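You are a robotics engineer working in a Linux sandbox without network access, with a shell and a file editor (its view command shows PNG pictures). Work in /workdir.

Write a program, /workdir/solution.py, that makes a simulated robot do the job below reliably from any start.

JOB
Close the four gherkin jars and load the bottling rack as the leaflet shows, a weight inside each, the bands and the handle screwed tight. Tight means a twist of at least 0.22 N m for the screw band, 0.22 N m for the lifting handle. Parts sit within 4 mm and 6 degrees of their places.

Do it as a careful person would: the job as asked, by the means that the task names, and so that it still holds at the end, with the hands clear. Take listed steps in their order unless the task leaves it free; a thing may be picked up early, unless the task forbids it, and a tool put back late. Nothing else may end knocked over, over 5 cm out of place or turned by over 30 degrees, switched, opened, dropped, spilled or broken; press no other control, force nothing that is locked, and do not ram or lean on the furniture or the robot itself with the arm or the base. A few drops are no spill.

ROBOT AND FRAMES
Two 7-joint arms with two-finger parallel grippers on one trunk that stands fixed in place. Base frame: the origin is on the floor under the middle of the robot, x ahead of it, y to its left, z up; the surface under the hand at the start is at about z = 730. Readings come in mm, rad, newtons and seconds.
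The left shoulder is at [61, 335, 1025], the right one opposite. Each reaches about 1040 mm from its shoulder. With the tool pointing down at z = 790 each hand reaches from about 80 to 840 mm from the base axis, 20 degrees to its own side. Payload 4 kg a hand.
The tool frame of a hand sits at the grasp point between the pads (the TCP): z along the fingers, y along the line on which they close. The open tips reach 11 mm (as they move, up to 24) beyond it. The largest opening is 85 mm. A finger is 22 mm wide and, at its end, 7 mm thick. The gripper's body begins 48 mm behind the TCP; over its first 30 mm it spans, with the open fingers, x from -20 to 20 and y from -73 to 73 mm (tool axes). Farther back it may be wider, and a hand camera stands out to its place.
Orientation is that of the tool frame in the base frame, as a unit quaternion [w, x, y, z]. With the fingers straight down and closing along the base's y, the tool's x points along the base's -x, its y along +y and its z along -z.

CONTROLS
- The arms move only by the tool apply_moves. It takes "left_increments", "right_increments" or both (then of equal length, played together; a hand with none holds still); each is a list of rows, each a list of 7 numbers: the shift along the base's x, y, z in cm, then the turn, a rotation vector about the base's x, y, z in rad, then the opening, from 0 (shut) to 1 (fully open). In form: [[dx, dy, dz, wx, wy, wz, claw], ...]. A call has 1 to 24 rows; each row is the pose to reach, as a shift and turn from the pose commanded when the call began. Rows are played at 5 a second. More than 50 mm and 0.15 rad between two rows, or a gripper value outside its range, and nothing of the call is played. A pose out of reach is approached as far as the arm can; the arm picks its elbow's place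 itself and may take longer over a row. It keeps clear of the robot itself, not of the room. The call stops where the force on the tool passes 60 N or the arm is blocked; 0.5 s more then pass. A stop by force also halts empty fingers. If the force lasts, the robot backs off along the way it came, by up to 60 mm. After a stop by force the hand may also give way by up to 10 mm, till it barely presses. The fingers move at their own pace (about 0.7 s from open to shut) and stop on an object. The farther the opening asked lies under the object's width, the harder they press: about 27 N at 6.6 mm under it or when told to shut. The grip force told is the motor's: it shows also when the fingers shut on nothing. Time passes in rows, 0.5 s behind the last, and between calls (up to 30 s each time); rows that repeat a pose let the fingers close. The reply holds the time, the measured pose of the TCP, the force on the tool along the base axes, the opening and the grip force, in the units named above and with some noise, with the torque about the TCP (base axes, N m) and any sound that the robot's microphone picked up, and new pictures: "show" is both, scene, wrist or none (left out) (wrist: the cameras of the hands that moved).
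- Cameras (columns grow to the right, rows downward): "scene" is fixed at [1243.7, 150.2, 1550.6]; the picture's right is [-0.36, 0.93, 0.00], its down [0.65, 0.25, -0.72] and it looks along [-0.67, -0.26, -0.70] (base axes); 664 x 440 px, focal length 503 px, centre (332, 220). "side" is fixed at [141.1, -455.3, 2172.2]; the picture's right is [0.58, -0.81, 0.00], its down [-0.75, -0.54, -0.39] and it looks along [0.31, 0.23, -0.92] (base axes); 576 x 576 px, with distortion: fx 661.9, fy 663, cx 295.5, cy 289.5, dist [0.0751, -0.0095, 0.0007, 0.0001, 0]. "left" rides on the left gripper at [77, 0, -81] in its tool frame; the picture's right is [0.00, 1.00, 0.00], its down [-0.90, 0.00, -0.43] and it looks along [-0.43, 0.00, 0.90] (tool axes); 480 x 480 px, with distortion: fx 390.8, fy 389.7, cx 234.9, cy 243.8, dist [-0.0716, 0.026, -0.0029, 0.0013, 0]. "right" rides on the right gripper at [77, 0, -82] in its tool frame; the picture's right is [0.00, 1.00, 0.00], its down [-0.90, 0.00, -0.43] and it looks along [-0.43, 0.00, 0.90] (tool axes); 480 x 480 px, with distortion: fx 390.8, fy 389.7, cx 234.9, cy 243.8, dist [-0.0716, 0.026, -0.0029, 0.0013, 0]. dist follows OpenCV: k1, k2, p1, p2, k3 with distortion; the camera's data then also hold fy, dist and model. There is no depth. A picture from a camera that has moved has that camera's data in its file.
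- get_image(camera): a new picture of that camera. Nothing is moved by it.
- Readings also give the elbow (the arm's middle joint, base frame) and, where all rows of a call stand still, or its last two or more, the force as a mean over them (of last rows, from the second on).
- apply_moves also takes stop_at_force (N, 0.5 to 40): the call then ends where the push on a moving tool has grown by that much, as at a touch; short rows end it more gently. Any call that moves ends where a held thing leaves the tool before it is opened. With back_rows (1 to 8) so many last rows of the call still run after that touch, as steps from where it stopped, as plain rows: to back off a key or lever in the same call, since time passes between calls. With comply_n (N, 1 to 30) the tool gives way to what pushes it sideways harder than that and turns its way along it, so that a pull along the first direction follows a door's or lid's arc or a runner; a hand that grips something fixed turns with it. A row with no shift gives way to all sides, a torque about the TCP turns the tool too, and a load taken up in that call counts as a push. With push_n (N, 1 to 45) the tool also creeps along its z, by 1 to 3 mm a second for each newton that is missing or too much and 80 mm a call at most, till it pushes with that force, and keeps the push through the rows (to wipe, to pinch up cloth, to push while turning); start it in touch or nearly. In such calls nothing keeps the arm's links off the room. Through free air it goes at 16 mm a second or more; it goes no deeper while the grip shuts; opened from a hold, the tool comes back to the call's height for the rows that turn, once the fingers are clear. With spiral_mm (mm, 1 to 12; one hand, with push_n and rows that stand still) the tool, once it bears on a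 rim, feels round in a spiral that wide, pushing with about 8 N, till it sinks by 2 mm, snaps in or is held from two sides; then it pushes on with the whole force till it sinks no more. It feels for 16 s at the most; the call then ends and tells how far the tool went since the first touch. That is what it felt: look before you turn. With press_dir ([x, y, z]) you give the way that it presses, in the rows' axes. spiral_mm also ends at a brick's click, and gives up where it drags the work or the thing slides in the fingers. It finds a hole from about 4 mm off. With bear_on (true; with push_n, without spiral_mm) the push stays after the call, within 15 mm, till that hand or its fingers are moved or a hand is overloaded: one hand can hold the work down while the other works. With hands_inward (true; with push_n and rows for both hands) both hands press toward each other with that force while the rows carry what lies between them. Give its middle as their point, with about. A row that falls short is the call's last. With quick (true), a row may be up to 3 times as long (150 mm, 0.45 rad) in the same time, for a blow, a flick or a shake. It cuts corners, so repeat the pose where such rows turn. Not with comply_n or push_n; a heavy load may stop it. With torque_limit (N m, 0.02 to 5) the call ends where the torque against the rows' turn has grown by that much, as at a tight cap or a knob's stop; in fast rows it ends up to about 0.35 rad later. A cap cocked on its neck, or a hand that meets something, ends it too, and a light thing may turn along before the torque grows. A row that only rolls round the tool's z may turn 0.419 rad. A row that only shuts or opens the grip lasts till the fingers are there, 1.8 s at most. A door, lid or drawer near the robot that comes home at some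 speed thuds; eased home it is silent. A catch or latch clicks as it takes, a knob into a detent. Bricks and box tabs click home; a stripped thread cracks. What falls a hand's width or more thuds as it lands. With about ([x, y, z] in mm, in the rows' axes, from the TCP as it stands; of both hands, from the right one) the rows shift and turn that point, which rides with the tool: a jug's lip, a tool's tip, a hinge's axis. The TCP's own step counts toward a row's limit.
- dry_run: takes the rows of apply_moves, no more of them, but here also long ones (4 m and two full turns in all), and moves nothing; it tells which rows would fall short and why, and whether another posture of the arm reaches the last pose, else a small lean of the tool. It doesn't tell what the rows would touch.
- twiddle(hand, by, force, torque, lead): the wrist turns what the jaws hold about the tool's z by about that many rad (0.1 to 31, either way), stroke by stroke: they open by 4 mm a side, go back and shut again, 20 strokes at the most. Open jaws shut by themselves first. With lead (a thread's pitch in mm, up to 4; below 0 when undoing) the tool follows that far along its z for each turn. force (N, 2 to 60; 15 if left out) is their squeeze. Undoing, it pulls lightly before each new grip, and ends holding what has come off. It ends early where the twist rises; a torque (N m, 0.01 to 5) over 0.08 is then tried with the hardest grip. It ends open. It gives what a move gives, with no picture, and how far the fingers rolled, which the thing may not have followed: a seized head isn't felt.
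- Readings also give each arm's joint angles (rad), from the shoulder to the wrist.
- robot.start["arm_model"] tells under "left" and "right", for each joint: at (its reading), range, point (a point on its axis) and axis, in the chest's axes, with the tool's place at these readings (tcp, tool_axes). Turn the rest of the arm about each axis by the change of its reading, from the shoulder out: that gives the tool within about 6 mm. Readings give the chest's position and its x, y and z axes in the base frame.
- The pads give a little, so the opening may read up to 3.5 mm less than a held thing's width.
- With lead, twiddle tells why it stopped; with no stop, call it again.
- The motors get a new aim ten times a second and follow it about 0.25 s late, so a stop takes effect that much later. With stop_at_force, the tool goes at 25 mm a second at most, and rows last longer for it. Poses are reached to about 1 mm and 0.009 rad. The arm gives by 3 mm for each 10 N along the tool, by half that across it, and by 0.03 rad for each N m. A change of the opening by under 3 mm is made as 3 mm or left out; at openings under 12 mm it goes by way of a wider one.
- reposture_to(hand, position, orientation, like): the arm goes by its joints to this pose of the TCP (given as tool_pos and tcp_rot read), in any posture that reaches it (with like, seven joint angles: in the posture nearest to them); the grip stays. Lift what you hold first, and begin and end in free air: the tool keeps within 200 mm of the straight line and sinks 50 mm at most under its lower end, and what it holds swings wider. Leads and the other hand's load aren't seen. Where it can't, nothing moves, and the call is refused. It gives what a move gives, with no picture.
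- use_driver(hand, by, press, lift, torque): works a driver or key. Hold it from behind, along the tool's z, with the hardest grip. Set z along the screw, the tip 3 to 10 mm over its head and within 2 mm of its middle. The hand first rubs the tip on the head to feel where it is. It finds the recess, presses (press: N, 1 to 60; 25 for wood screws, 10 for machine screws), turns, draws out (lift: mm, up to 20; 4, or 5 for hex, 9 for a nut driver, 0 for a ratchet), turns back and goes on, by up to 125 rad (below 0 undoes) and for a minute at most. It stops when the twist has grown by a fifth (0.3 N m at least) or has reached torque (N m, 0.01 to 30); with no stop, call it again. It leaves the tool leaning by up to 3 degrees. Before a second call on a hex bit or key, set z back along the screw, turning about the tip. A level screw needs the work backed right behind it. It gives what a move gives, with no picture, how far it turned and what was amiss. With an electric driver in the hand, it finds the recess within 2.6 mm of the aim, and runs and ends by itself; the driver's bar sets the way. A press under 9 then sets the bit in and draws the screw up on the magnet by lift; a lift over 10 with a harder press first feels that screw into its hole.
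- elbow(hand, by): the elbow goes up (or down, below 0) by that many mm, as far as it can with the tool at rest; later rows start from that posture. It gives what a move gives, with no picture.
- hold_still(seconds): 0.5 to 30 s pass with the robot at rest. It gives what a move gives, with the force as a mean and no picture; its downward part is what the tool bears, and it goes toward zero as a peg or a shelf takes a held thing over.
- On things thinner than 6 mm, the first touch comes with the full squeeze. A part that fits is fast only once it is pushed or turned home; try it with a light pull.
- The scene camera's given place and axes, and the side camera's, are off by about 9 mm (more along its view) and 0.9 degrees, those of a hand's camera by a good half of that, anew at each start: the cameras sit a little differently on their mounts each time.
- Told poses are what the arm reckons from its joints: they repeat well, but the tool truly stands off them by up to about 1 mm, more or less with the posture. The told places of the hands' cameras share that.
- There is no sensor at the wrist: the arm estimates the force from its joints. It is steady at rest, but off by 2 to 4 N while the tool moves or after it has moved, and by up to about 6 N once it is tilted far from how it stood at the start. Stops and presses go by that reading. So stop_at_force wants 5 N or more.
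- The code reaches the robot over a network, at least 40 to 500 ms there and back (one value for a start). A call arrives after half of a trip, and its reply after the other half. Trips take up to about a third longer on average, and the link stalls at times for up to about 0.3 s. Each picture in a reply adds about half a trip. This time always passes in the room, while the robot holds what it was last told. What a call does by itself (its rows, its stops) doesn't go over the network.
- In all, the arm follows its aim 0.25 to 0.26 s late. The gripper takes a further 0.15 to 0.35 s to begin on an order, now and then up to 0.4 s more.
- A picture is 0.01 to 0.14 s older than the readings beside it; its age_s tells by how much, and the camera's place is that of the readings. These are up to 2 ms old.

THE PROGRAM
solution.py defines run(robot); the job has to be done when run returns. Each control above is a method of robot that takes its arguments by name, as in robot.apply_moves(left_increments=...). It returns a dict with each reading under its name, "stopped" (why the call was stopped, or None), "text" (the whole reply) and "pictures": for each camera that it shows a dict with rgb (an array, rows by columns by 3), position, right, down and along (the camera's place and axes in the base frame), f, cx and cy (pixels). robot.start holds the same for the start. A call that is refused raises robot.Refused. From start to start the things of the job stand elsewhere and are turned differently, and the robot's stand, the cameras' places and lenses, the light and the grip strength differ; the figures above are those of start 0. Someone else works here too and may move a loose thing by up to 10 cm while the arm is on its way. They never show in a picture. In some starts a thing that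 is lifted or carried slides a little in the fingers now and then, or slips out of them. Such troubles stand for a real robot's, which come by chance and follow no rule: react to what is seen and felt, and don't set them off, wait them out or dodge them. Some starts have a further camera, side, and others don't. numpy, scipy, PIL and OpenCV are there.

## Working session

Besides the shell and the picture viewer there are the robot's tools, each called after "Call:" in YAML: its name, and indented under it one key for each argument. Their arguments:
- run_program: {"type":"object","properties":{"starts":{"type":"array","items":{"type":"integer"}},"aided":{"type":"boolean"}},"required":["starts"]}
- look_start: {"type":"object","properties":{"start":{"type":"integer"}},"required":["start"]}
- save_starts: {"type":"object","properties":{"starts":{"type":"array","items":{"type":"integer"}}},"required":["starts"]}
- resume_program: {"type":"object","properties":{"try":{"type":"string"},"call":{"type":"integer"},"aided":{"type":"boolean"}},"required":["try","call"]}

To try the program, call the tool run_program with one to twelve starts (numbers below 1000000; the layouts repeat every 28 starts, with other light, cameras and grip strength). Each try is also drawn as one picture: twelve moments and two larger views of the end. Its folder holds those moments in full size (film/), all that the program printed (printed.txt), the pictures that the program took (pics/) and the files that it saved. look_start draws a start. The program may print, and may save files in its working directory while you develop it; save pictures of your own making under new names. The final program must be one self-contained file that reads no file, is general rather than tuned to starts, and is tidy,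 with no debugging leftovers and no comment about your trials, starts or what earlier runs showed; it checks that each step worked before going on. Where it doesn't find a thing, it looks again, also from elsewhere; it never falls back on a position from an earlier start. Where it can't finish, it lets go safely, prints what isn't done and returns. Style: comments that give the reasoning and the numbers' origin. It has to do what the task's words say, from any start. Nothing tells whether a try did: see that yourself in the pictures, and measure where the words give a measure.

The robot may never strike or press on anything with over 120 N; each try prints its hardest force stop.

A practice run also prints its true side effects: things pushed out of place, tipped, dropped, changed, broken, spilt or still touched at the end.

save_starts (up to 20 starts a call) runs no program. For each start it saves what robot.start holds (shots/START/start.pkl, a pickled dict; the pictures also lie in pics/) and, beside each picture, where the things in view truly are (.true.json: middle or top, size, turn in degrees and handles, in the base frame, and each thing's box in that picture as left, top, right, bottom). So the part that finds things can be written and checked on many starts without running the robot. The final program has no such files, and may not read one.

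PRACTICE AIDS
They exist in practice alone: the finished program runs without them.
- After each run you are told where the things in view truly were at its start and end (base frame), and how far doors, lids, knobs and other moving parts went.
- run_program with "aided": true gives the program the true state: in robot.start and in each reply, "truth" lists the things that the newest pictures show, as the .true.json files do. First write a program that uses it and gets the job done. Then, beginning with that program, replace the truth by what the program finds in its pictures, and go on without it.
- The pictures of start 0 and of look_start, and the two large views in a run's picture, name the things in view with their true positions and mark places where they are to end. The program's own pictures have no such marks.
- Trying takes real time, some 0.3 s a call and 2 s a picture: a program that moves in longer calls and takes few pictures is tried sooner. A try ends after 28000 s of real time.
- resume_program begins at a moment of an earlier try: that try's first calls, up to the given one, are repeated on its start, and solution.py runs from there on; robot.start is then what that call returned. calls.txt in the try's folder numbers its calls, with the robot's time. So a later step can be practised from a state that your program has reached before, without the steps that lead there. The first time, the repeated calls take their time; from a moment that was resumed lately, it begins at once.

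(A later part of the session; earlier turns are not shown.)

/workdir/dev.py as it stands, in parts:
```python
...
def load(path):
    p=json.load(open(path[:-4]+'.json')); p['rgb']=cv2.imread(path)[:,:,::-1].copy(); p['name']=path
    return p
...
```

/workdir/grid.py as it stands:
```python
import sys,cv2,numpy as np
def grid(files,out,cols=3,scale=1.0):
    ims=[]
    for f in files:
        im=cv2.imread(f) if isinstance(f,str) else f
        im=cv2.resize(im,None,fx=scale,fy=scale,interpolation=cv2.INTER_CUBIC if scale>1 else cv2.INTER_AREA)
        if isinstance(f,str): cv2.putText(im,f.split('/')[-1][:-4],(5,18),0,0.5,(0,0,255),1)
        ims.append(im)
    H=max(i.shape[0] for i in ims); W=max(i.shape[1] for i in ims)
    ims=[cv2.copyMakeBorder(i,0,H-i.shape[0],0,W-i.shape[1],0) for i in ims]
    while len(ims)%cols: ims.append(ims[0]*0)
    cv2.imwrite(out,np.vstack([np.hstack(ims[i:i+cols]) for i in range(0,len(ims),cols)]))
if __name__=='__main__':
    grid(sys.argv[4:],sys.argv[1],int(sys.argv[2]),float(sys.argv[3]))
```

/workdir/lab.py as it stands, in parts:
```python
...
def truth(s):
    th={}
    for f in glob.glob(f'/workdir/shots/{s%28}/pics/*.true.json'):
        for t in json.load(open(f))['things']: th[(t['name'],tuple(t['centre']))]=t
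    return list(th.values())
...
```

View /workdir/pics/g.png

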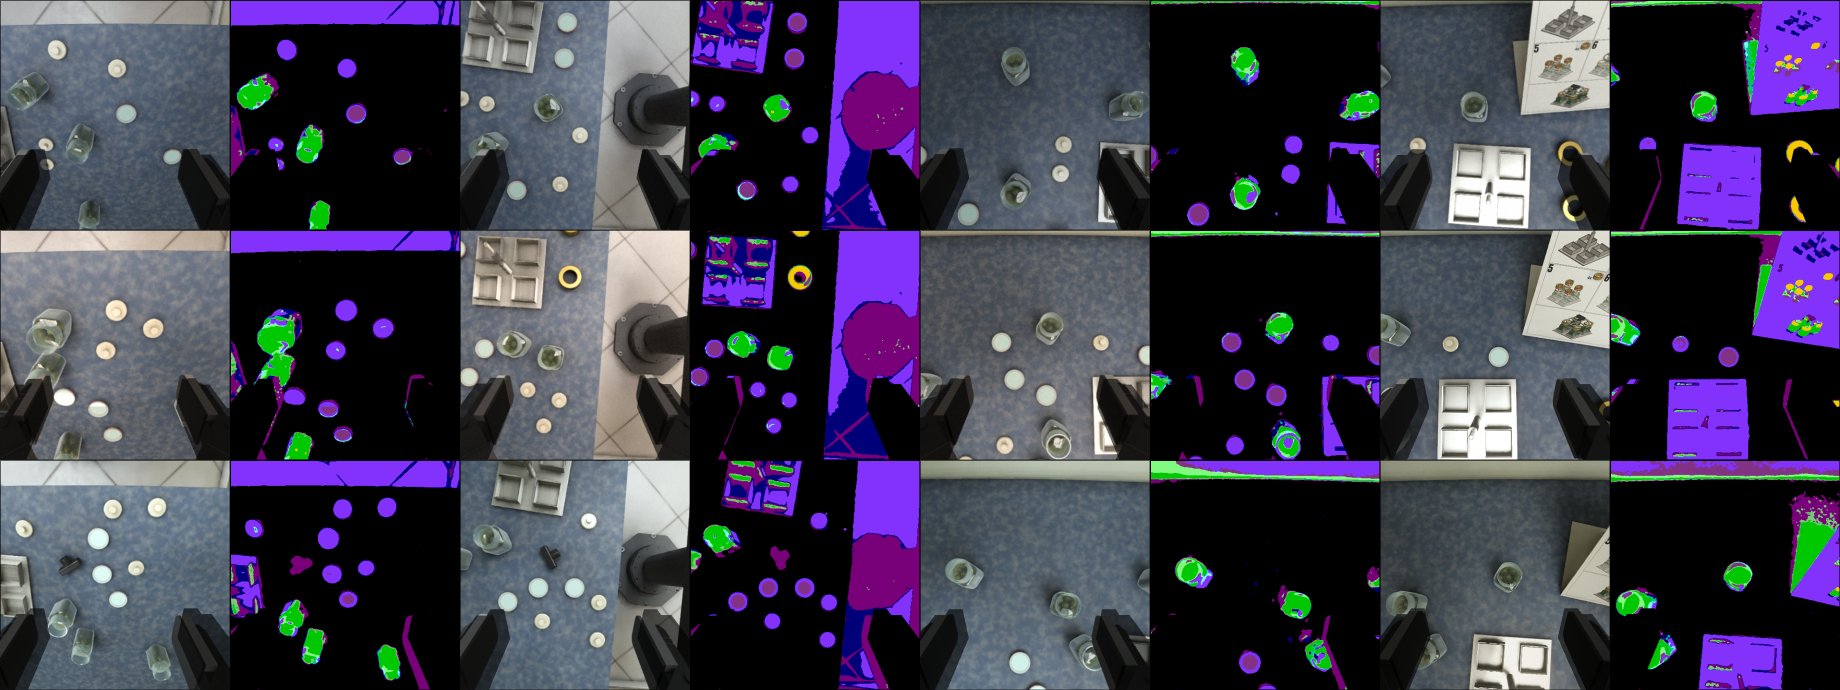

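```bash
cd /workdir; ls; wc -l src/*.py; cat src/a_head.py src/b_shapes.py src/c_view.py
```

```text
cal0.py
cam.py
dev.py
eng0.py
explib.py
grid.py
lab.py
meas.py
mont.py
mounts.pkl
pics
runs
shots
solution.py
src
start0
summ.py
    8 src/a_head.py
  125 src/b_shapes.py
  111 src/c_view.py
   61 src/d_calibrate.py
   93 src/e_arm.py
  398 total
import itertools

import cv2
import numpy as np
from scipy import ndimage, optimize
from scipy.spatial.transform import Rotation

TABLE = 730.0


# ---------------------------------------------------------------- geometry

def turn(axis, angle):
    """The matrix of a turn about the x (0), y (1) or z (2) axis."""
    return Rotation.from_rotvec(np.eye(3)[axis] * angle).as_matrix()


def wrap(angle, period=2 * np.pi):
    return (angle + period / 2) % period - period / 2


def unit(angle):
    return np.array([np.cos(angle), np.sin(angle)])


def bearing(vector):
    return np.arctan2(vector[1], vector[0])


def apart(a, b):
    """The level distance between two points."""
    return float(np.hypot(a[0] - b[0], a[1] - b[1]))


class Pose:
    """A place p and the matrix R whose columns are the axes."""

    def __init__(self, p=(0, 0, 0), R=None):
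        self.p = np.array(p, float)
        self.R = np.eye(3) if R is None else np.array(R, float)

    @staticmethod
    def level(xy, yaw=0.0, z=TABLE):
        return Pose([xy[0], xy[1], z], turn(2, yaw))

    def __call__(self, points):
        return np.asarray(points, float) @ self.R.T + self.p

    def __matmul__(self, other):
        return Pose(self(other.p), self.R @ other.R)

    def inverse(self):
        return Pose(-self.R.T @ self.p, self.R.T)

    def shifted(self, by):
        return Pose(self.p + by, self.R)

    @property
    def yaw(self):
        return bearing(self.R[:, 1]) - np.pi / 2

    @property
    def lean(self):
        return float(np.arccos(np.clip(self.R[2, 2], -1, 1)))


class Prism:
    """A rectangle with round corners (a circle at the extreme), drawn up along z.

    A prism of no height is a mere line on a surface and hides nothing.
    """

    def __init__(self, half_x, half_y, corner, low, high, at=(0, 0), gap=3.0):
        points, normals = [], []
        for k, signs in enumerate(((1, 1), (-1, 1), (-1, -1), (1, -1))):
            centre = np.multiply(signs, (half_x - corner, half_y - corner))
            count = max(4, int(np.ceil(corner * np.pi / 2 / gap))) if corner else 0
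            for i in range(count):
                normals.append(unit((k + (i + 0.5) / count) * np.pi / 2))
                points.append(centre + corner * normals[-1])
            out, along = unit((k + 1) * np.pi / 2), unit((k + 2) * np.pi / 2)
            length = 2 * ((half_x, half_y)[k % 2] - corner)
            count = int(np.ceil(length / gap))
            for i in range(count):
                normals.append(out)
                points.append(centre + corner * out + along * length * (i + 0.5) / count)
        self.points, self.normals = np.array(points) + at, np.array(normals)
        self.low, self.high, self.gap = low, high, gap
        _, first = np.unique(self.normals.round(4) + 0.0, axis=0, return_index=True)
        self.faces = np.vstack([np.c_[self.normals[first], np.zeros(len(first))], [[0, 0, 1], [0, 0, -1]]])
        self.offsets = np.r_[(self.normals * self.points).sum(1)[first], high, -low]

    def rim(self, z):
        return np.c_[self.points, np.full(len(self.points), float(z))]

    def edges(self, eye):
        """Points on the edges that face the eye, and the edges' directions there."""
        facing = ((eye[:2] - self.points) * self.normals).sum(1) > 0
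        along = np.c_[-self.normals[:, 1], self.normals[:, 0], np.zeros(len(facing))]
        if self.low == self.high:
            return self.rim(self.high), along
        top, foot = facing | (eye[2] > self.high), facing | (eye[2] < self.low)
        points, ways = [self.rim(self.high)[top], self.rim(self.low)[foot]], [along[top], along[foot]]
        heights = np.arange(self.low + self.gap / 2, self.high, self.gap)
        for i in np.flatnonzero(facing != np.roll(facing, 1)):
            points.append(np.c_[np.tile((self.points[i] + self.points[i - 1]) / 2, (len(heights), 1)), heights])
            ways.append(np.tile([0.0, 0.0, 1.0], (len(heights), 1)))
        return np.vstack(points), np.vstack(ways)

    def hides(self, points, eye, grow=-0.3):
        """Whether the line from each point to the eye passes through the prism."""
        if self.low == self.high:
            return np.zeros(len(points), bool)
        room = self.offsets + grow - points @ self.faces.T
        rate = (eye - points) @ self.faces.T
        share = room / np.where(np.abs(rate) < 1e-9, 1e-9, rate)
        enter = np.where(rate <= -1e-9, share, 0).max(1)
        leave = np.where(rate > -1e-9, share, 1).min(1)
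        return enter < leave


def disc(radius, low, high, gap=3.0):
    return Prism(radius, radius, radius, low, high, gap=gap)


def hidden(points, eye, blockers, grow=-0.3):
    """Which points are behind one of the blockers, each a list of prisms with its pose."""
    mask = np.zeros(len(points), bool)
    for shape, pose in blockers:
        back = pose.inverse()
        for prism in shape:
            mask |= prism.hides(back(points), back(eye), grow)
    return mask


# ---------------------------------------------------------------- pictures

def tip_reach(opening):
    """How far the fingertips stand beyond the grasp point: they swing on links 57.5 mm long."""
    return np.sqrt(57.5 ** 2 - (opening / 2 - 5.5) ** 2) - 33


def finger_boxes(opening):
    """One finger as boxes in the tool's frame (tip, pad, knuckle, links), each as its x, y and z spans."""
    face, tip = opening / 2, tip_reach(opening)
    return [((-11, 11), (face, face + 7), (tip - 6, tip)),
            ((-11, 11), (face, face + 13), (tip - 38, tip - 6)),
            ((-14, 14), (face + 4, face + 24), (tip - 45, tip - 28)),
            ((-19, 19), (face + 4, face + 33), (-46, tip - 40))]


def sample(image, pixels):
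    """The image's values at a 2-d array of pixels; zero outside it."""
    return cv2.remap(image, np.asarray(pixels, np.float32), None, cv2.INTER_LINEAR)


class View:
    """A hand camera's picture with its geometry.

    `mount` corrects the camera's told pose: a shift along its axes in mm, then a
    rotation vector in 1/200 rad (about a mm at the working distance).
    """

    def __init__(self, picture, tool, opening, mount):
        self.rgb = np.asarray(picture["rgb"], np.float32)
        self.tool, self.opening = tool, opening
        axes = np.array([picture["right"], picture["down"], picture["along"]], float).T
        self.told = Pose(picture["position"], Rotation.from_matrix(axes).as_matrix())
        self.focal = np.array([picture["f"], picture.get("fy", picture["f"])], float)
        self.centre = np.array([picture["cx"], picture["cy"]], float)
        self.distortion = np.array(picture.get("dist", [0] * 5), float)
        self.remount(mount)
        logs = np.log(cv2.GaussianBlur(self.rgb, (0, 0), 1.5) + 4)
        red, green, blue = logs.transpose(2, 0, 1)
        self.tone = np.dstack([blue - red, green - (red + blue) / 2, logs.mean(2)])
        # Products of the slopes of log colour give an edge's strength across any direction.
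        logs = np.log(cv2.GaussianBlur(self.rgb, (0, 0), 0.9) + 0.6 * np.median(self.rgb) + 1)
        across, down = cv2.Sobel(logs, -1, 1, 0) / 8, cv2.Sobel(logs, -1, 0, 1) / 8
        self.slopes = np.dstack([(across * across).sum(2), 2 * (across * down).sum(2), (down * down).sum(2)])
        self.open = self.past_fingers()
        self.colours = {}

    def past_fingers(self):
        """The pixels that the hand's own fingers don't cover."""
        free = np.ones(self.rgb.shape[:2], np.uint8)
        for side in (-1, 1):
            for box in finger_boxes(self.opening):
                corners = np.array(list(itertools.product(*box))) * (1, side, 1)
                outline = cv2.convexHull(self.project(self.tool(corners)).round().astype(np.int32))
                cv2.fillConvexPoly(free, outline, 0)
        return cv2.erode(free, np.ones((5, 5)), borderValue=0).astype(np.float32)

    def sort_colours(self, cast):
        """Sorts the pixels by how they differ from the table, whose blueness and greenness are `cast`.

        The table is a greyish blue: plain grey is about 0.25 less blue, in log colour.
        """
        blueness, greenness = (self.tone[..., :2] - cast).transpose(2, 0, 1)
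        table = (blueness > -0.11) & (np.abs(greenness) < 0.035) & (self.open > 0)
        light = self.tone[..., 2] - np.median(self.tone[..., 2][table] if table.any() else self.tone[..., 2])
        table &= np.abs(light - 0.05) < 0.65
        table = cv2.medianBlur(table.astype(np.uint8), 5) > 0
        gold = blueness < -0.52
        other = ~table & ~gold
        masks = {"table": table, "gold": gold, "pale": other & (light > 0.3),
                 "green": other & (greenness > 0.05) & (light < 0.45),
                 "grey": other & (greenness < 0.065), "dark": other & (greenness < 0.065) & (light < 0.1)}
        self.colours = {name: mask.astype(np.float32) for name, mask in masks.items()}

    def remount(self, mount):
        self.pose = self.told @ Pose(mount[:3], Rotation.from_rotvec(mount[3:] / 200).as_matrix())
        self.eye = self.pose.p

    def project(self, points):
        local = (np.asarray(points, float) - self.eye) @ self.pose.R
        # The clip keeps points far outside the picture from folding back into it.
        flat = np.clip(local[..., :2] / np.maximum(local[..., 2:], 1e-3), -1.3, 1.3)
        x, y = flat[..., 0], flat[..., 1]
        k1, k2, p1, p2, k3 = self.distortion
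        r = x * x + y * y
        gain = 1 + r * (k1 + r * (k2 + r * k3))
        bent = np.stack([x * gain + 2 * p1 * x * y + p2 * (r + 2 * x * x),
                         y * gain + p1 * (r + 2 * y * y) + 2 * p2 * x * y], -1)
        return bent * self.focal + self.centre

    def hit(self, pixels, z):
        """Where the rays through the pixels meet the level plane at z."""
        flat = (np.asarray(pixels, float).reshape(-1, 1, 2) - self.centre) / self.focal
        flat = cv2.undistortPoints(flat, np.eye(3), self.distortion).reshape(-1, 2)
        rays = np.c_[flat, np.ones(len(flat))] @ self.pose.R.T
        return self.eye + rays * (z - self.eye[2]) / rays[:, 2:]

    def edge_strength(self, pixels, normals):
        """From 0 to 1, for rows of pixels and each row's direction; a slope of 6 % a pixel counts half."""
        weights = np.c_[normals[:, 0] ** 2, normals[:, 0] * normals[:, 1], normals[:, 1] ** 2]
        slope = np.sqrt(np.maximum((sample(self.slopes, pixels) * weights[:, None]).sum(2), 0))
        return slope / (slope + 0.06)


def table_cast(views):
    """The table's blueness and greenness in this camera: it fills most of the area in front of the robot."""
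    grid = np.dstack([*np.mgrid[450:750:8, -500:500:8], np.full((38, 125), TABLE)])
    tones = [sample(view.tone, view.project(grid))[sample(view.open, view.project(grid)) == 1] for view in views]
    return np.median(np.vstack(tones), 0)[:2]
```

```bash
cd /workdir; cat src/d_calibrate.py src/e_arm.py lab.py; cat /tmp/run.py; nproc; ls runs | head -50
```

```text
def table_pattern(view, corner, size):
    """The table's fine pattern as seen from straight above, a pixel a mm, and where it is seen."""
    grid = np.mgrid[:size, :size][::-1].transpose(1, 2, 0) + corner
    pixels = view.project(np.dstack([grid, np.full((size, size), TABLE)]))
    seen = sample(cv2.erode(view.colours["table"], np.ones((9, 9)), borderValue=0), pixels)
    shade = cv2.GaussianBlur(np.log(view.rgb[..., 0] + view.rgb[..., 1] + 5), (0, 0), 0.8)
    shade = sample(shade, pixels) * seen
    fine, broad = (cv2.GaussianBlur(shade, (0, 0), s) / (cv2.GaussianBlur(seen, (0, 0), s) + 1e-4) for s in (1, 6))
    return (fine - broad) * seen, seen


def match_patches(first, second, reach, half=22):
    """Places in the first pattern, and the places within reach where the second shows the same."""
    shared = cv2.blur(first[1] * second[1], (2 * half + 1, 2 * half + 1)) > 0.9
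    wide, found = half + reach, []
    for row, col in itertools.product(range(wide, len(shared) - wide, 30), repeat=2):
        if not shared[row, col]:
            continue
        fit = cv2.matchTemplate(second[0][row - wide:row + wide + 1, col - wide:col + wide + 1],
                                first[0][row - half:row + half + 1, col - half:col + half + 1], cv2.TM_CCOEFF_NORMED)
        _, best, _, (u, v) = cv2.minMaxLoc(fit)
        if best > 0.7 and 0 < min(u, v) and max(u, v) < 2 * reach:
            # The top of a parabola through the neighbours gives the fraction of a pixel.
            du, dv = ((b - a) / (2 * (2 * best - a - b) + 1e-9) for a, _, b in (fit[v, u - 1:u + 2], fit[v - 1:v + 2, u]))
            found.append([col, row, col + u - reach + du, row + v - reach + dv])
    return np.array(found).reshape(-1, 4)


def calibrate(views):
    """The mount with which all of a hand camera's pictures put the table's pattern in the same place.

    Also returns how far the pictures still disagree, in mm.
    """
    size, mount = 720, np.zeros(6)
    corner = np.mean([view.hit(view.centre, TABLE)[0, :2] for view in views], 0) - size / 2

    def on_table(places):
        return np.c_[places + corner, np.full(len(places), TABLE)]

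    def misses(trial):
        for view in views:
            view.remount(trial)
        # The last term holds the mount faintly to the told one.
        return np.concatenate([(a.hit(p, TABLE) - b.hit(q, TABLE))[:, :2].ravel() for a, b, p, q in pairs]
                              + [0.02 * trial])

    for reach in (28, 4):
        pairs = []
        for view in views:
            view.remount(mount)
        patterns = [table_pattern(view, corner, size) for view in views]
        for (a, first), (b, second) in itertools.combinations(zip(views, patterns), 2):
            found = match_patches(first, second, reach)
            if len(found):
                pairs.append((a, b, a.project(on_table(found[:, :2])), b.project(on_table(found[:, 2:]))))
        if len(pairs) < 4:
            return mount, np.inf
        mount = optimize.least_squares(misses, mount, loss="soft_l1", f_scale=0.4).x
    return mount, float(np.median(np.abs(misses(mount))))


# ---------------------------------------------------------------- arms

DOWN = np.diag([-1.0, 1.0, -1.0])
WRIST = 309.5       # from the grasp point back to the wrist's centre (arm_model)
STRETCH = 725.0     # shoulder to wrist; the straight arm spans 735 (arm_model)
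ROLL = 2.1          # roll used to either side of the middle; the joint has 3.05 rad


def tool_pose(aim):
    """The pose of an aim: x, y, z, the turn about the vertical, and the fingers' lean toward the camera."""
    return Pose(aim[:3], turn(2, aim[3]) @ turn(1, aim[4]) @ DOWN)


def line(start, end, step=45.0, swing=0.14):
    """Aims from start (left out) to end, within the limits of a row."""
    change = np.subtract(end, start)
    count = max(np.linalg.norm(change[:3]) / step, np.linalg.norm(change[3:]) / swing, 1)
    return np.linspace(start, end, int(np.ceil(count - 1e-6)) + 1)[1:]


class Arm:
    def __init__(self, robot, side):
        self.robot, self.side = robot, side
        self.sign = 1 if side == "left" else -1
        self.shoulder = np.array([61.0, 335.0 * self.sign, 1025.0])
        self.mount = np.zeros(6)
        self.read(robot.start)
        self.claw = min(self.width, 85.0)
        # The last joint tells on which side of its range the tool's turn lies.
        self.aim = np.zeros(5)
        self.aim[3] = self.mid_roll(self.tool.p) - self.sign * robot.start[side + "_joint angles"][6]
        self.adopt_reading()

    def read(self, reply):
        w, x, y, z = reply[self.side + "_tcp_rot"]
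        self.tool = Pose(reply[self.side + "_tool_pos"], Rotation.from_quat([x, y, z, w]).as_matrix())
        self.width = float(reply[self.side + "_grip_width"])
        self.twist = float(reply[self.side + "_torque"][2])
        self.picture = reply.get("pictures", {}).get(self.side)

    def adopt_reading(self):
        """Takes the measured pose as the commanded one, as the robot does when it stops a call."""
        yaw = self.aim[3] + wrap(self.tool.yaw - self.aim[3])
        fingers = self.tool.R[:, 2]
        self.aim = np.r_[self.tool.p, yaw, np.arctan2(-fingers[:2] @ unit(yaw), -fingers[2])]
        self.command = self.tool

    def mid_roll(self, xy):
        """The turn at which the wrist is in the middle of its range: the camera on the far side."""
        return bearing(np.subtract(xy[:2], self.shoulder[:2])) + self.sign * np.pi

    def reaches(self, aim):
        span = np.linalg.norm(tool_pose(aim)([0, 0, -WRIST]) - self.shoulder)
        return 280 < span <= STRETCH and abs(aim[3] - self.mid_roll(aim)) <= ROLL

    def play(self, path, rest=0, show=False, **limits):
        """Goes through the aims and rests some rows at the last. Returns whether it was stopped."""
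        path = list(path) + [path[-1]] * rest
        while path:
            poses = [tool_pose(aim) for aim in path[:24]]
            rows = [[*((pose.p - self.command.p) / 10).tolist(),
                     *Rotation.from_matrix(pose.R @ self.command.R.T).as_rotvec().tolist(),
                     float(self.claw / 85)] for pose in poses]
            reply = self.robot.apply_moves(**{self.side + "_increments": rows}, **limits,
                                           show="wrist" if show and len(path) <= 24 else "none")
            self.read(reply)
            if reply["stopped"]:
                self.resume(reply, path[:24])
                return True
            self.aim, self.command = np.array(path[len(poses) - 1], float), poses[-1]
            path = path[24:]
        return False

    def resume(self, reply, path):
        """After a stop, the command lies on the path as far along as the tool got, or is the measured pose."""
        if "row's line" in reply["text"]:
            dense = np.vstack([np.linspace(a, b, 50) for a, b in zip([self.aim] + path, path)])
            self.aim = dense[np.argmin(np.linalg.norm(dense[:, :3] - self.tool.p, axis=1))]
            self.command = tool_pose(self.aim)
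        else:
            self.aim = min([self.aim] + path, key=lambda aim: abs(wrap(aim[3] - self.tool.yaw)))
            self.adopt_reading()

    def go(self, aim, step=45.0, swing=0.14, **options):
        return self.play(line(self.aim, aim, step, swing), **options)

    def view(self):
        """The picture that came with the last reply, or else a new one."""
        if self.picture is None:
            self.read(self.robot.get_image(camera=self.side))
        return View(self.picture, self.tool, self.width, self.mount)
"""dev helper: loads src/*.py into one namespace"""
import glob,pickle,json,os,sys,time
import numpy as np, cv2
ns={}
for f in sorted(glob.glob('/workdir/src/[a-y]_*.py')): exec(compile(open(f).read(),f,'exec'),ns)
globals().update({k:v for k,v in ns.items() if not k.startswith('__')})
import grid
def truth(s):
    th={}
    for f in glob.glob(f'/workdir/shots/{s%28}/pics/*.true.json'):
        for t in json.load(open(f))['things']: th[(t['name'],tuple(t['centre']))]=t
    return list(th.values())
SS=[1,2,3,7,12,14,17,23,25,6,9,13]
def survey_views(s,side,mount=None):
    d=pickle.load(open(f'/workdir/runs/013_start{s}/survey.pkl','rb'))
    return [View(p,Pose(a,R),w,np.zeros(6) if mount is None else mount) for p,a,R,w in d[side]]

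import pickle
def run(robot):
    arms=[Arm(robot,s) for s in ('left','right')]
    data={'truth':{}}
    def note(o):
        for t in o.get('truth',[]): data['truth'][(t['name'],tuple(t['centre']))]=t
    note(robot.start)
    for a in arms:
        data[a.side]=[(a.picture,a.tool.p,a.tool.R,a.width)]
    for a in arms:
        p=[430,a.sign*430,1020]
        a.go([*p,a.mid_roll(p)-a.sign*1.6,0])
    for a in arms:
        for x,y,z,roll,lean in ((520,260,915,-1.5,0.2),(480,110,1090,-1.0,.445),(740,130,1070,0.3,.6),(740,440,1070,0,.6),(470,430,1090,0.6,.445),(500,300,915,1.5,0)):
            p=[x,a.sign*y,z]
            aim=[*p,a.mid_roll(p)+a.sign*roll,lean]
            st=a.go(aim,rest=2,show=True)
            print(a.side,a.reaches(aim),st,np.round(a.aim,2),a.tool.p,round(a.tool.yaw,2))
            data[a.side].append((a.picture,a.tool.p,a.tool.R,a.width))
        p=[430,a.sign*430,1020]
        a.go([*p,a.mid_roll(p),0])
    o=robot.get_image(camera='scene'); print(list(o.keys()))
    pickle.dump(data,open('survey.pkl','wb'))
2
003_start4
004_start0
005_start0
006_start0
007_start0
008_start0
009_start0
010_start1
010_start29
010_start32
010_start4
011_start0
012_start0
013_start1
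013_start12
013_start13
013_start14
013_start17
013_start2
013_start23
013_start25
013_start3
013_start6
013_start7
013_start9
```

```bash
cd /workdir; cat summ.py grid.py; python3 -c "
from lab import *
for t in truth(1): print(t)
"; ls shots shots/1 shots/1/pics runs/013_start1 runs/013_start1/pics
```

```text
import json,glob,pickle,os
import numpy as np
for s in range(28):
    th={}
    for f in glob.glob(f'shots/{s}/pics/*.true.json'):
        for t in json.load(open(f))['things']:
            th[(t['name'],tuple(t['centre']))]=t
    st=pickle.load(open(f'shots/{s}/start.pkl','rb'))
    print('==',s,st['left_tool_pos'],st['right_tool_pos'],st['chest position'],list(st['pictures']),[ (p['rgb'].shape,p['f']) for p in st['pictures'].values()])
    names=sorted(set(k[0] for k in th))
    for n in names:
        l=[t for k,t in th.items() if k[0]==n]
        print('  ',n,l[0]['size'],l[0]['foot_top_z'],[(int(t['centre'][0]),int(t['centre'][1]),int(t['yaw']),t['tilt']) for t in l])
import sys,cv2,numpy as np
def grid(files,out,cols=3,scale=1.0):
    ims=[]
    for f in files:
        im=cv2.imread(f) if isinstance(f,str) else f
        im=cv2.resize(im,None,fx=scale,fy=scale,interpolation=cv2.INTER_CUBIC if scale>1 else cv2.INTER_AREA)
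        if isinstance(f,str): cv2.putText(im,f.split('/')[-1][:-4],(5,18),0,0.5,(0,0,255),1)
        ims.append(im)
    H=max(i.shape[0] for i in ims); W=max(i.shape[1] for i in ims)
    ims=[cv2.copyMakeBorder(i,0,H-i.shape[0],0,W-i.shape[1],0) for i in ims]
    while len(ims)%cols: ims.append(ims[0]*0)
    cv2.imwrite(out,np.vstack([np.hstack(ims[i:i+cols]) for i in range(0,len(ims),cols)]))
if __name__=='__main__':
    grid(sys.argv[4:],sys.argv[1],int(sys.argv[2]),float(sys.argv[3]))
{'name': 'bottling rack', 'centre': [799.0, -82.0, 799.0], 'size': [180.0, 180.0, 138.0], 'yaw': 97.0, 'tilt': 0, 'foot_top_z': [730.0, 868.0], 'box': [-15, 316, 100, 433]}
{'name': 'square gherkin jar', 'centre': [468.0, -21.0, 775.0], 'size': [52.0, 52.0, 90.0], 'yaw': 106.0, 'tilt': 0, 'foot_top_z': [730.0, 820.0], 'box': [-15, 78, 24, 146]}
{'name': 'pickle weight', 'centre': [451.0, -199.0, 740.0], 'size': [38.0, 38.0, 20.0], 'yaw': -166.0, 'tilt': 0, 'foot_top_z': [730.0, 750.0]}
{'name': 'glass lid', 'centre': [480.0, 225.0, 736.0], 'size': [47.0, 47.0, 12.0], 'yaw': -142.0, 'tilt': 0, 'foot_top_z': [730.0, 742.0], 'box': [231, 97, 282, 150]}
{'name': 'square gherkin jar', 'centre': [641.0, 50.0, 775.0], 'size': [52.0, 52.0, 90.0], 'yaw': 97.0, 'tilt': 0, 'foot_top_z': [730.0, 820.0], 'box': [39, 252, 120, 327]}
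{'name': 'pickle weight', 'centre': [621.0, 141.0, 740.0], 'size': [38.0, 38.0, 20.0], 'yaw': -26.0, 'tilt': 0, 'foot_top_z': [730.0, 750.0], 'box': [156, 241, 192, 275]}
{'name': 'glass lid', 'centre': [560.0, -250.0, 736.0], 'size': [47.0, 47.0, 12.0], 'yaw': 50.0, 'tilt': 0, 'foot_top_z': [730.0, 742.0]}
{'name': 'square gherkin jar', 'centre': [841.0, 273.0, 775.0], 'size': [52.0, 52.0, 90.0], 'yaw': -144.0, 'tilt': 0, 'foot_top_z': [730.0, 820.0], 'box': [262, 388, 315, 476]}
{'name': 'pickle weight', 'centre': [655.0, 250.0, 740.0], 'size': [38.0, 38.0, 20.0], 'yaw': -27.0, 'tilt': 0, 'foot_top_z': [730.0, 750.0], 'box': [257, 269, 292, 301]}
{'name': 'glass lid', 'centre': [560.0, 221.0, 736.0], 'size': [47.0, 47.0, 12.0], 'yaw': 78.0, 'tilt': 0, 'foot_top_z': [730.0, 742.0], 'box': [227, 183, 274, 229]}
{'name': 'square gherkin jar', 'centre': [740.0, 366.0, 775.0], 'size': [52.0, 52.0, 90.0], 'yaw': 56.0, 'tilt': 0, 'foot_top_z': [730.0, 820.0], 'box': [340, 324, 392, 414]}
{'name': 'pickle weight', 'centre': [881.0, 109.0, 740.0], 'size': [38.0, 38.0, 20.0], 'yaw': 170.0, 'tilt': 0, 'foot_top_z': [730.0, 750.0], 'box': [151, 413, 179, 437]}
{'name': 'glass lid', 'centre': [592.0, 374.0, 736.0], 'size': [47.0, 47.0, 12.0], 'yaw': -39.0, 'tilt': 0, 'foot_top_z': [730.0, 742.0], 'box': [374, 213, 421, 256]}
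{'name': 'hold-down ring', 'centre': [470.0, -447.0, 739.0], 'size': [142.0, 142.0, 18.0], 'yaw': -169.0, 'tilt': 0, 'foot_top_z': [730.0, 748.0]}
{'name': 'screw band', 'centre': [693.0, -289.0, 741.0], 'size': [55.0, 55.0, 22.0], 'yaw': 72.0, 'tilt': 0, 'foot_top_z': [730.0, 752.0]}
{'name': 'screw band', 'centre': [447.0, -308.0, 741.0], 'size': [55.0, 55.0, 22.0], 'yaw': 74.0, 'tilt': 0, 'foot_top_z': [730.0, 752.0]}
runs/013_start1:
calls.txt
film
film.png
pics
printed.txt
solution.py
survey.pkl

runs/013_start1/pics:
000_left.json
000_left.png
000_right.json
000_right.png
000_scene.json
000_scene.png
000_side.json
000_side.png
004_left.json
004_left.png
005_left.json
005_left.png
006_left.json
006_left.png
008_left.json
008_left.png
009_left.json
009_left.png
010_left.json
010_left.png
013_right.json
013_right.png
014_right.json
014_right.png
016_right.json
016_right.png
017_right.json
017_right.png
019_right.json
019_right.png
020_right.json
020_right.png
023_scene.json
023_scene.png

shots:
0
1
10
11
12
13
14
15
16
17
18
19
2
20
21
22
23
24
25
26
27
3
4
5
6
7
8
9

shots/1:
pics
start.pkl

shots/1/pics:
000_left.json
000_left.png
000_left.true.json
000_right.json
000_right.png
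000_right.true.json
000_scene.json
000_scene.png
000_scene.true.json
000_side.json
000_side.png
000_side.true.json
```

View /workdir/start0/pics/000_scene.png

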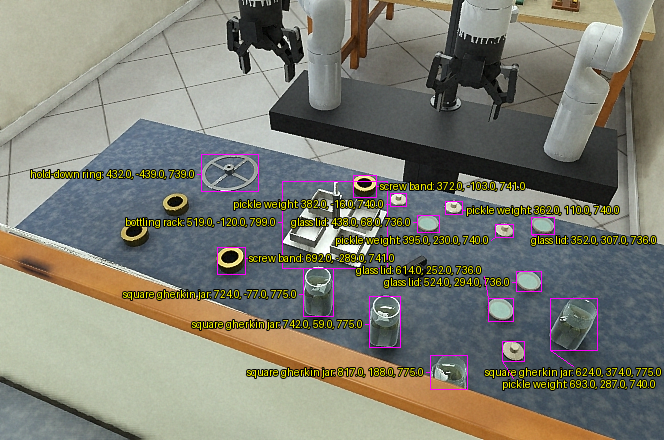

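```bash
cd /workdir; python3 grid.py /tmp/g.png 4 0.8 runs/013_start1/pics/0{04,05,06,08,09,10}_left.png runs/013_start1/pics/0{13,14,16,17,19,20}_right.png; cat runs/013_start1/calls.txt | head -8; cat meas.py | head -60
```

```text
1 3.2 s apply_moves
2 6.3 s apply_moves
3 8.3 s apply_moves
4 10.5 s apply_moves
5 13.7 s apply_moves
6 16.1 s apply_moves
7 18.5 s apply_moves
8 20.7 s apply_moves
from cal0 import *
import grid
FIX={'right':np.array([-5.46,-0.08,1.04,-1.07,2.06,-0.38]),'left':np.array([1.34,6.54,6.84,-1.09,2.65,-0.82])}
def V(run,n,hand): return View(pics(run,hand)[n],FIX[hand])
def rect(v,c,z,half,k,yaw=0,tick=5):
    t=np.arange(-half,half,1/k); a,b=np.meshgrid(t,t); cs,sn=np.cos(yaw),np.sin(yaw)
    P=np.stack([c[0]+cs*a-sn*b,c[1]+sn*a+cs*b,np.full_like(a,z)],-1)
    return finish(v,P,half,k,tick)
def finish(v,P,half,k,tick):
    im=cv2.remap(v.rgb[:,:,::-1].copy(),v.project(P).astype(np.float32),None,cv2.INTER_CUBIC)
    for x in range(-int(half//tick)*tick,int(half),tick):
        for y in range(-int(half//tick)*tick,int(half),tick):
            cv2.circle(im,(int(round((x+half)*k)),int(round((y+half)*k))),1 if x and y else 2,(0,0,255),-1)
    return im
def vert(v,c,z,half,k,tick=5):
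    d=np.array(c[:2])-v.pos[:2]; d/=np.linalg.norm(d); e=np.array([d[1],-d[0]])
    t=np.arange(-half,half,1/k); a,b=np.meshgrid(t,t)
    P=np.stack([c[0]+e[0]*a,c[1]+e[1]*a,z-b],-1)
    return finish(v,P,half,k,tick)
```

View /tmp/g.png

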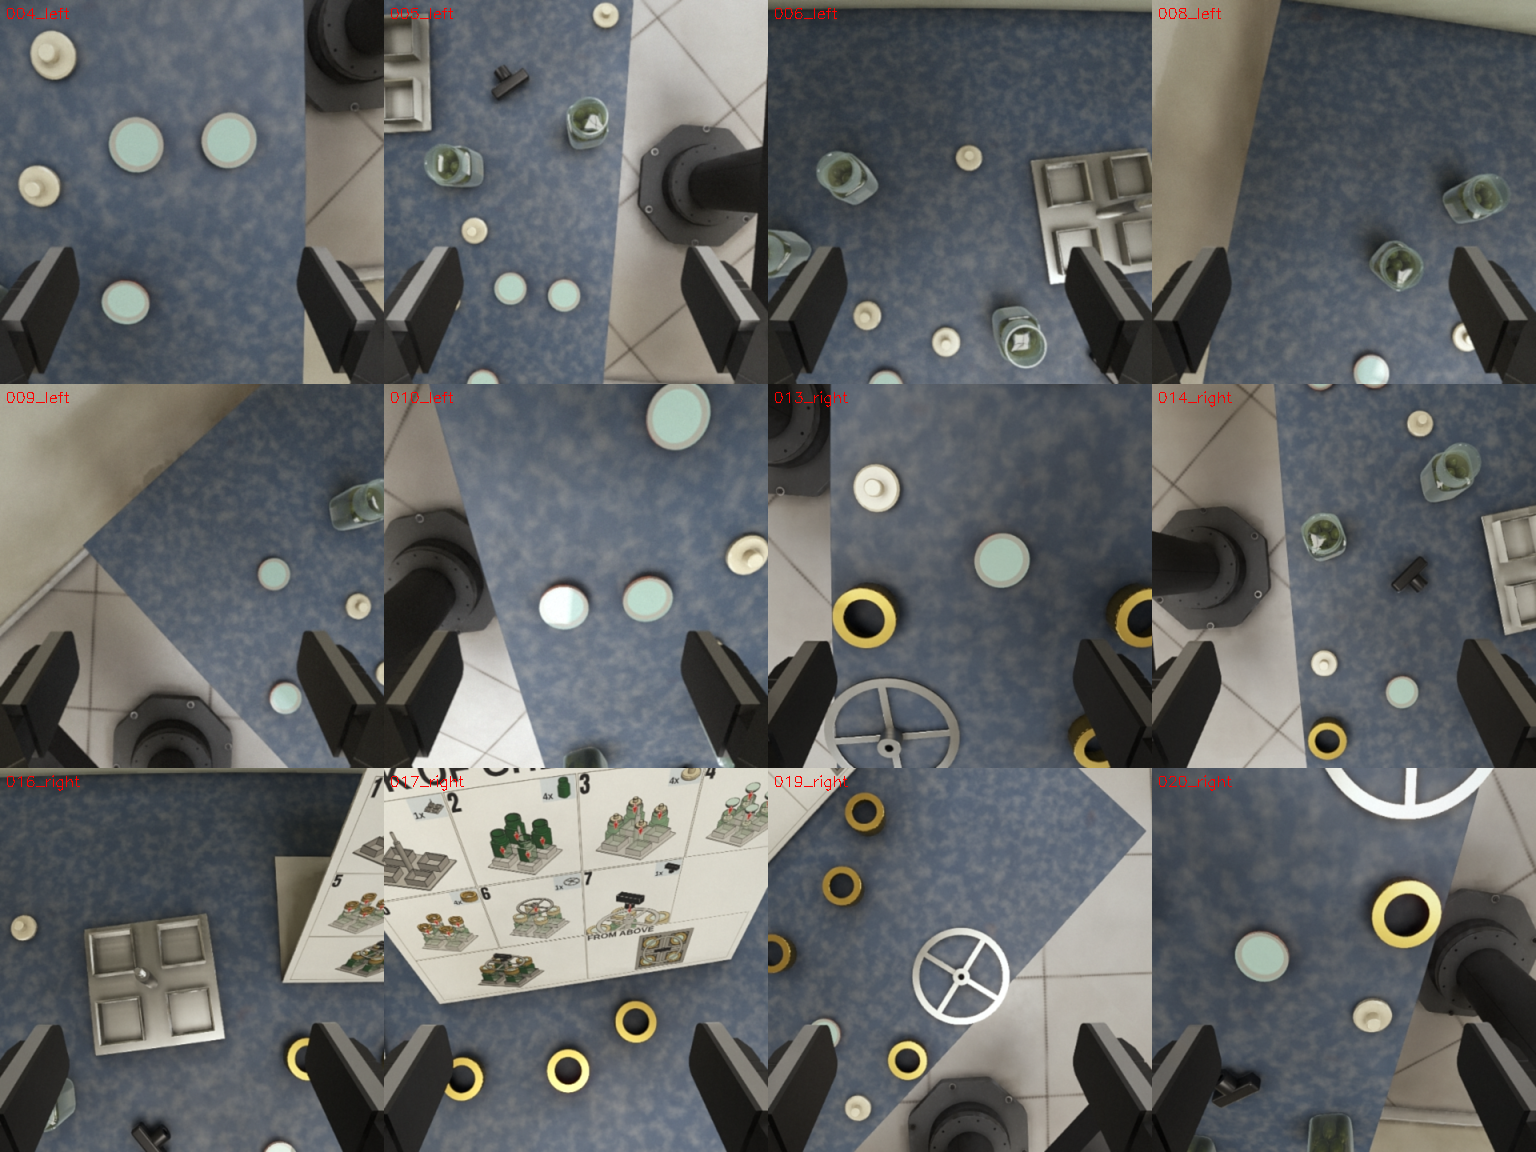

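```bash
cd /workdir; python3 -c "
import pickle,numpy as np
st=pickle.load(open('shots/0/start.pkl','rb'))
m=st['arm_model']['left']
print(m if not isinstance(m,dict) else {k:v for k,v in m.items()})
"; grep -h -i -m3 "dry" -r runs/*/printed.txt | head -5; tail -42 runs/011_start0/solution.py; grep -h "stopped\|STOP" runs/00[4-9]*/printed.txt | cut -c1-260 | sort -u | head -8
```

```text
{'at': [0.18658, 0.39968, -0.52534, 1.40447, 0.20036, 1.39033, 2.4281], 'range': [[-3.05433, 3.05433], [-2.19911, 2.19911], [-3.05433, 3.05433], [0.03491, 2.53073], [-3.05433, 3.05433], [-2.04204, 2.04204], [-3.05433, 3.05433]], 'point': [[60.0, 330.0, -128.4], [61.0, 335.3, 0.0], [142.6, 326.4, 193.8], [219.1, 306.3, 388.8], [370.3, 167.3, 352.7], [449.0, 99.0, 333.7], [448.9, 98.9, 166.2]], 'axis': [[0.0, 0.0, -1.0], [0.1854, 0.9827, 0.0], [0.3823, -0.0722, 0.9212], [0.6144, 0.7645, -0.1951], [0.744, -0.6437, -0.1794], [0.6544, 0.7561, 0.0007], [0.0005, 0.0005, -1.0]], 'slides': [False, False, False, False, False, False, False], 'tcp': [449.0, 99.0, 24.2], 'tool_axes': [[-1.0, -0.0001, -0.0005], [-0.0001, 1.0, 0.0005], [0.0005, 0.0005, -1.0]]}
    # ring
    r.go([473,-71,930]); 
    y0=np.radians(-120)
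    pick(r,(431,-439),735.5,24,y0,opening=44,up=900)
    R=rz(y0+np.radians(12))*DOWN
    r.go([518,-120,915],R,show='wrist',hold=3)
    r.go([518,-120,900],show='wrist',hold=3)
    o=touch(r,-45,7,n=22,show='wrist')
    if o['right_tool_pos'][2]>880:
        o=robot.apply_moves(right_increments=[[0,0,0,0,0,0,0]]*3,push_n=10,spiral_mm=4,show='wrist'); r.say(o,'spiral'); print(extra(o))
        r.p=np.array(o['right_tool_pos'])
        o=touch(r,-30,8,show='wrist')
    r.go(g=44/85,hold=3)
    r.go(r.p+[0,0,70],show='both',hold=2)
    r.go([480,-380,960])
    # handle: turn it so that its boss points to -y
    b=np.array([0.553,0.833]); c=np.array([570.2,71.2])
    yaw=np.arctan2(b[1],b[0])+np.pi
    y=np.radians(yawof(robot.start,'left'))%(2*np.pi)
    l.go([l.p[0],l.p[1],900])
    l.go([c[0],c[1],900],rz((y+yaw)/2)*DOWN)
    pick(l,c,734,57,yaw,opening=72,up=775)
    l.go([570,90,775],rz(np.pi/2)*DOWN)
    o=touch(l,-30,7)
    l.go(g=72/85,hold=3)
    l.go([570,90,830],show='wrist',hold=2)
    R=rz(np.pi/2)*ry(np.radians(50))*DOWN
    z=R.apply([0,0,1]); t=np.array([570,90,740.])-z*(tip(57)-5)+np.array([0,3,6])
    print('target',t)
    l.go(t-z*70,R,show='both',hold=2)
    l.go(t,step=15,hold=2,show='both')
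    l.go(g=0,hold=4)
    l.go(t+[0,0,90],step=25,show='both',hold=2)
    l.go(None,rz(np.pi)*DOWN)
    R2=rz(1.5*np.pi)*ry(np.radians(-40))*DOWN
    l.go([560,130,830],R2,show='both',hold=2)
    l.go([560,130,785],show='wrist',hold=2)
    o=touch(l,-35,7,show='both')
    l.go(g=75/85,hold=4)
    l.go(l.p-R2.apply([0,0,1])*70,step=20,show='both',hold=2)
    l.go([560,130,840],rz(1.5*np.pi)*DOWN,show='wrist',hold=2)
    l.go([560,130,840],rz(np.pi)*DOWN,show='wrist',hold=2)
["left joints allow a turn about the tool's z of: [2.793, -4.363]", "stopped in row 11 (left hand): the force on the tool changed by as much as was asked; the commanded pose now lies on the row's line, as far along as the tool got"]
["left joints allow a turn about the tool's z of: [2.793, -4.538]", "stopped in row 15 (left hand): the force on the tool changed by as much as was asked; the commanded pose now lies on the row's line, as far along as the tool got"]
["left joints allow a turn about the tool's z of: [2.793, -4.538]", "stopped in row 16 (left hand): the force on the tool changed by as much as was asked; the commanded pose now lies on the row's line, as far along as the tool got"]
["right joints allow a turn about the tool's z of: [5.76, -2.094]", "stopped in row 14 (right hand): the force on the tool changed by as much as was asked; the commanded pose now lies on the row's line, as far along as the tool got"]
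['fingers rolled: 0.0', 'strokes: 0', 'stopped: the jaws are shut, and hold nothing']
touch left t 20.6 cmd [473.9 -71.3 803. ] pos [473.9, -71.3, 803.0] F [-2.0, -0.1, -2.6] T [-0.07, -0.32, -0.04] w 51.8 gf 27.0 q [0.716, 0.873, -0.094, 1.326, 0.086, 0.944, 0.775] stopped in row 16 (left hand): the force on the tool changed by as much as was 
touch left t 40.6 cmd [473.6 -71.9 840.8] pos [473.6, -71.9, 840.8] F [-1.8, 0.5, 0.2] T [-0.04, -0.24, -0.03] w 14.1 gf 27.0 q [0.714, 0.826, -0.106, 1.288, 0.093, 1.033, 0.738] stopped in row 15 (left hand): the force on the tool changed by as much as was as
touch left t 59.2 cmd [474.2 -71.6 848.5] pos [474.2, -71.6, 848.5] F [-0.6, -0.8, 1.2] T [0.09, -0.03, 0.08] w 46.4 gf 26.7 q [0.716, 0.819, -0.103, 1.274, 0.091, 1.058, 0.737] stopped in row 11 (left hand): the force on the tool changed by as much as was ask
```

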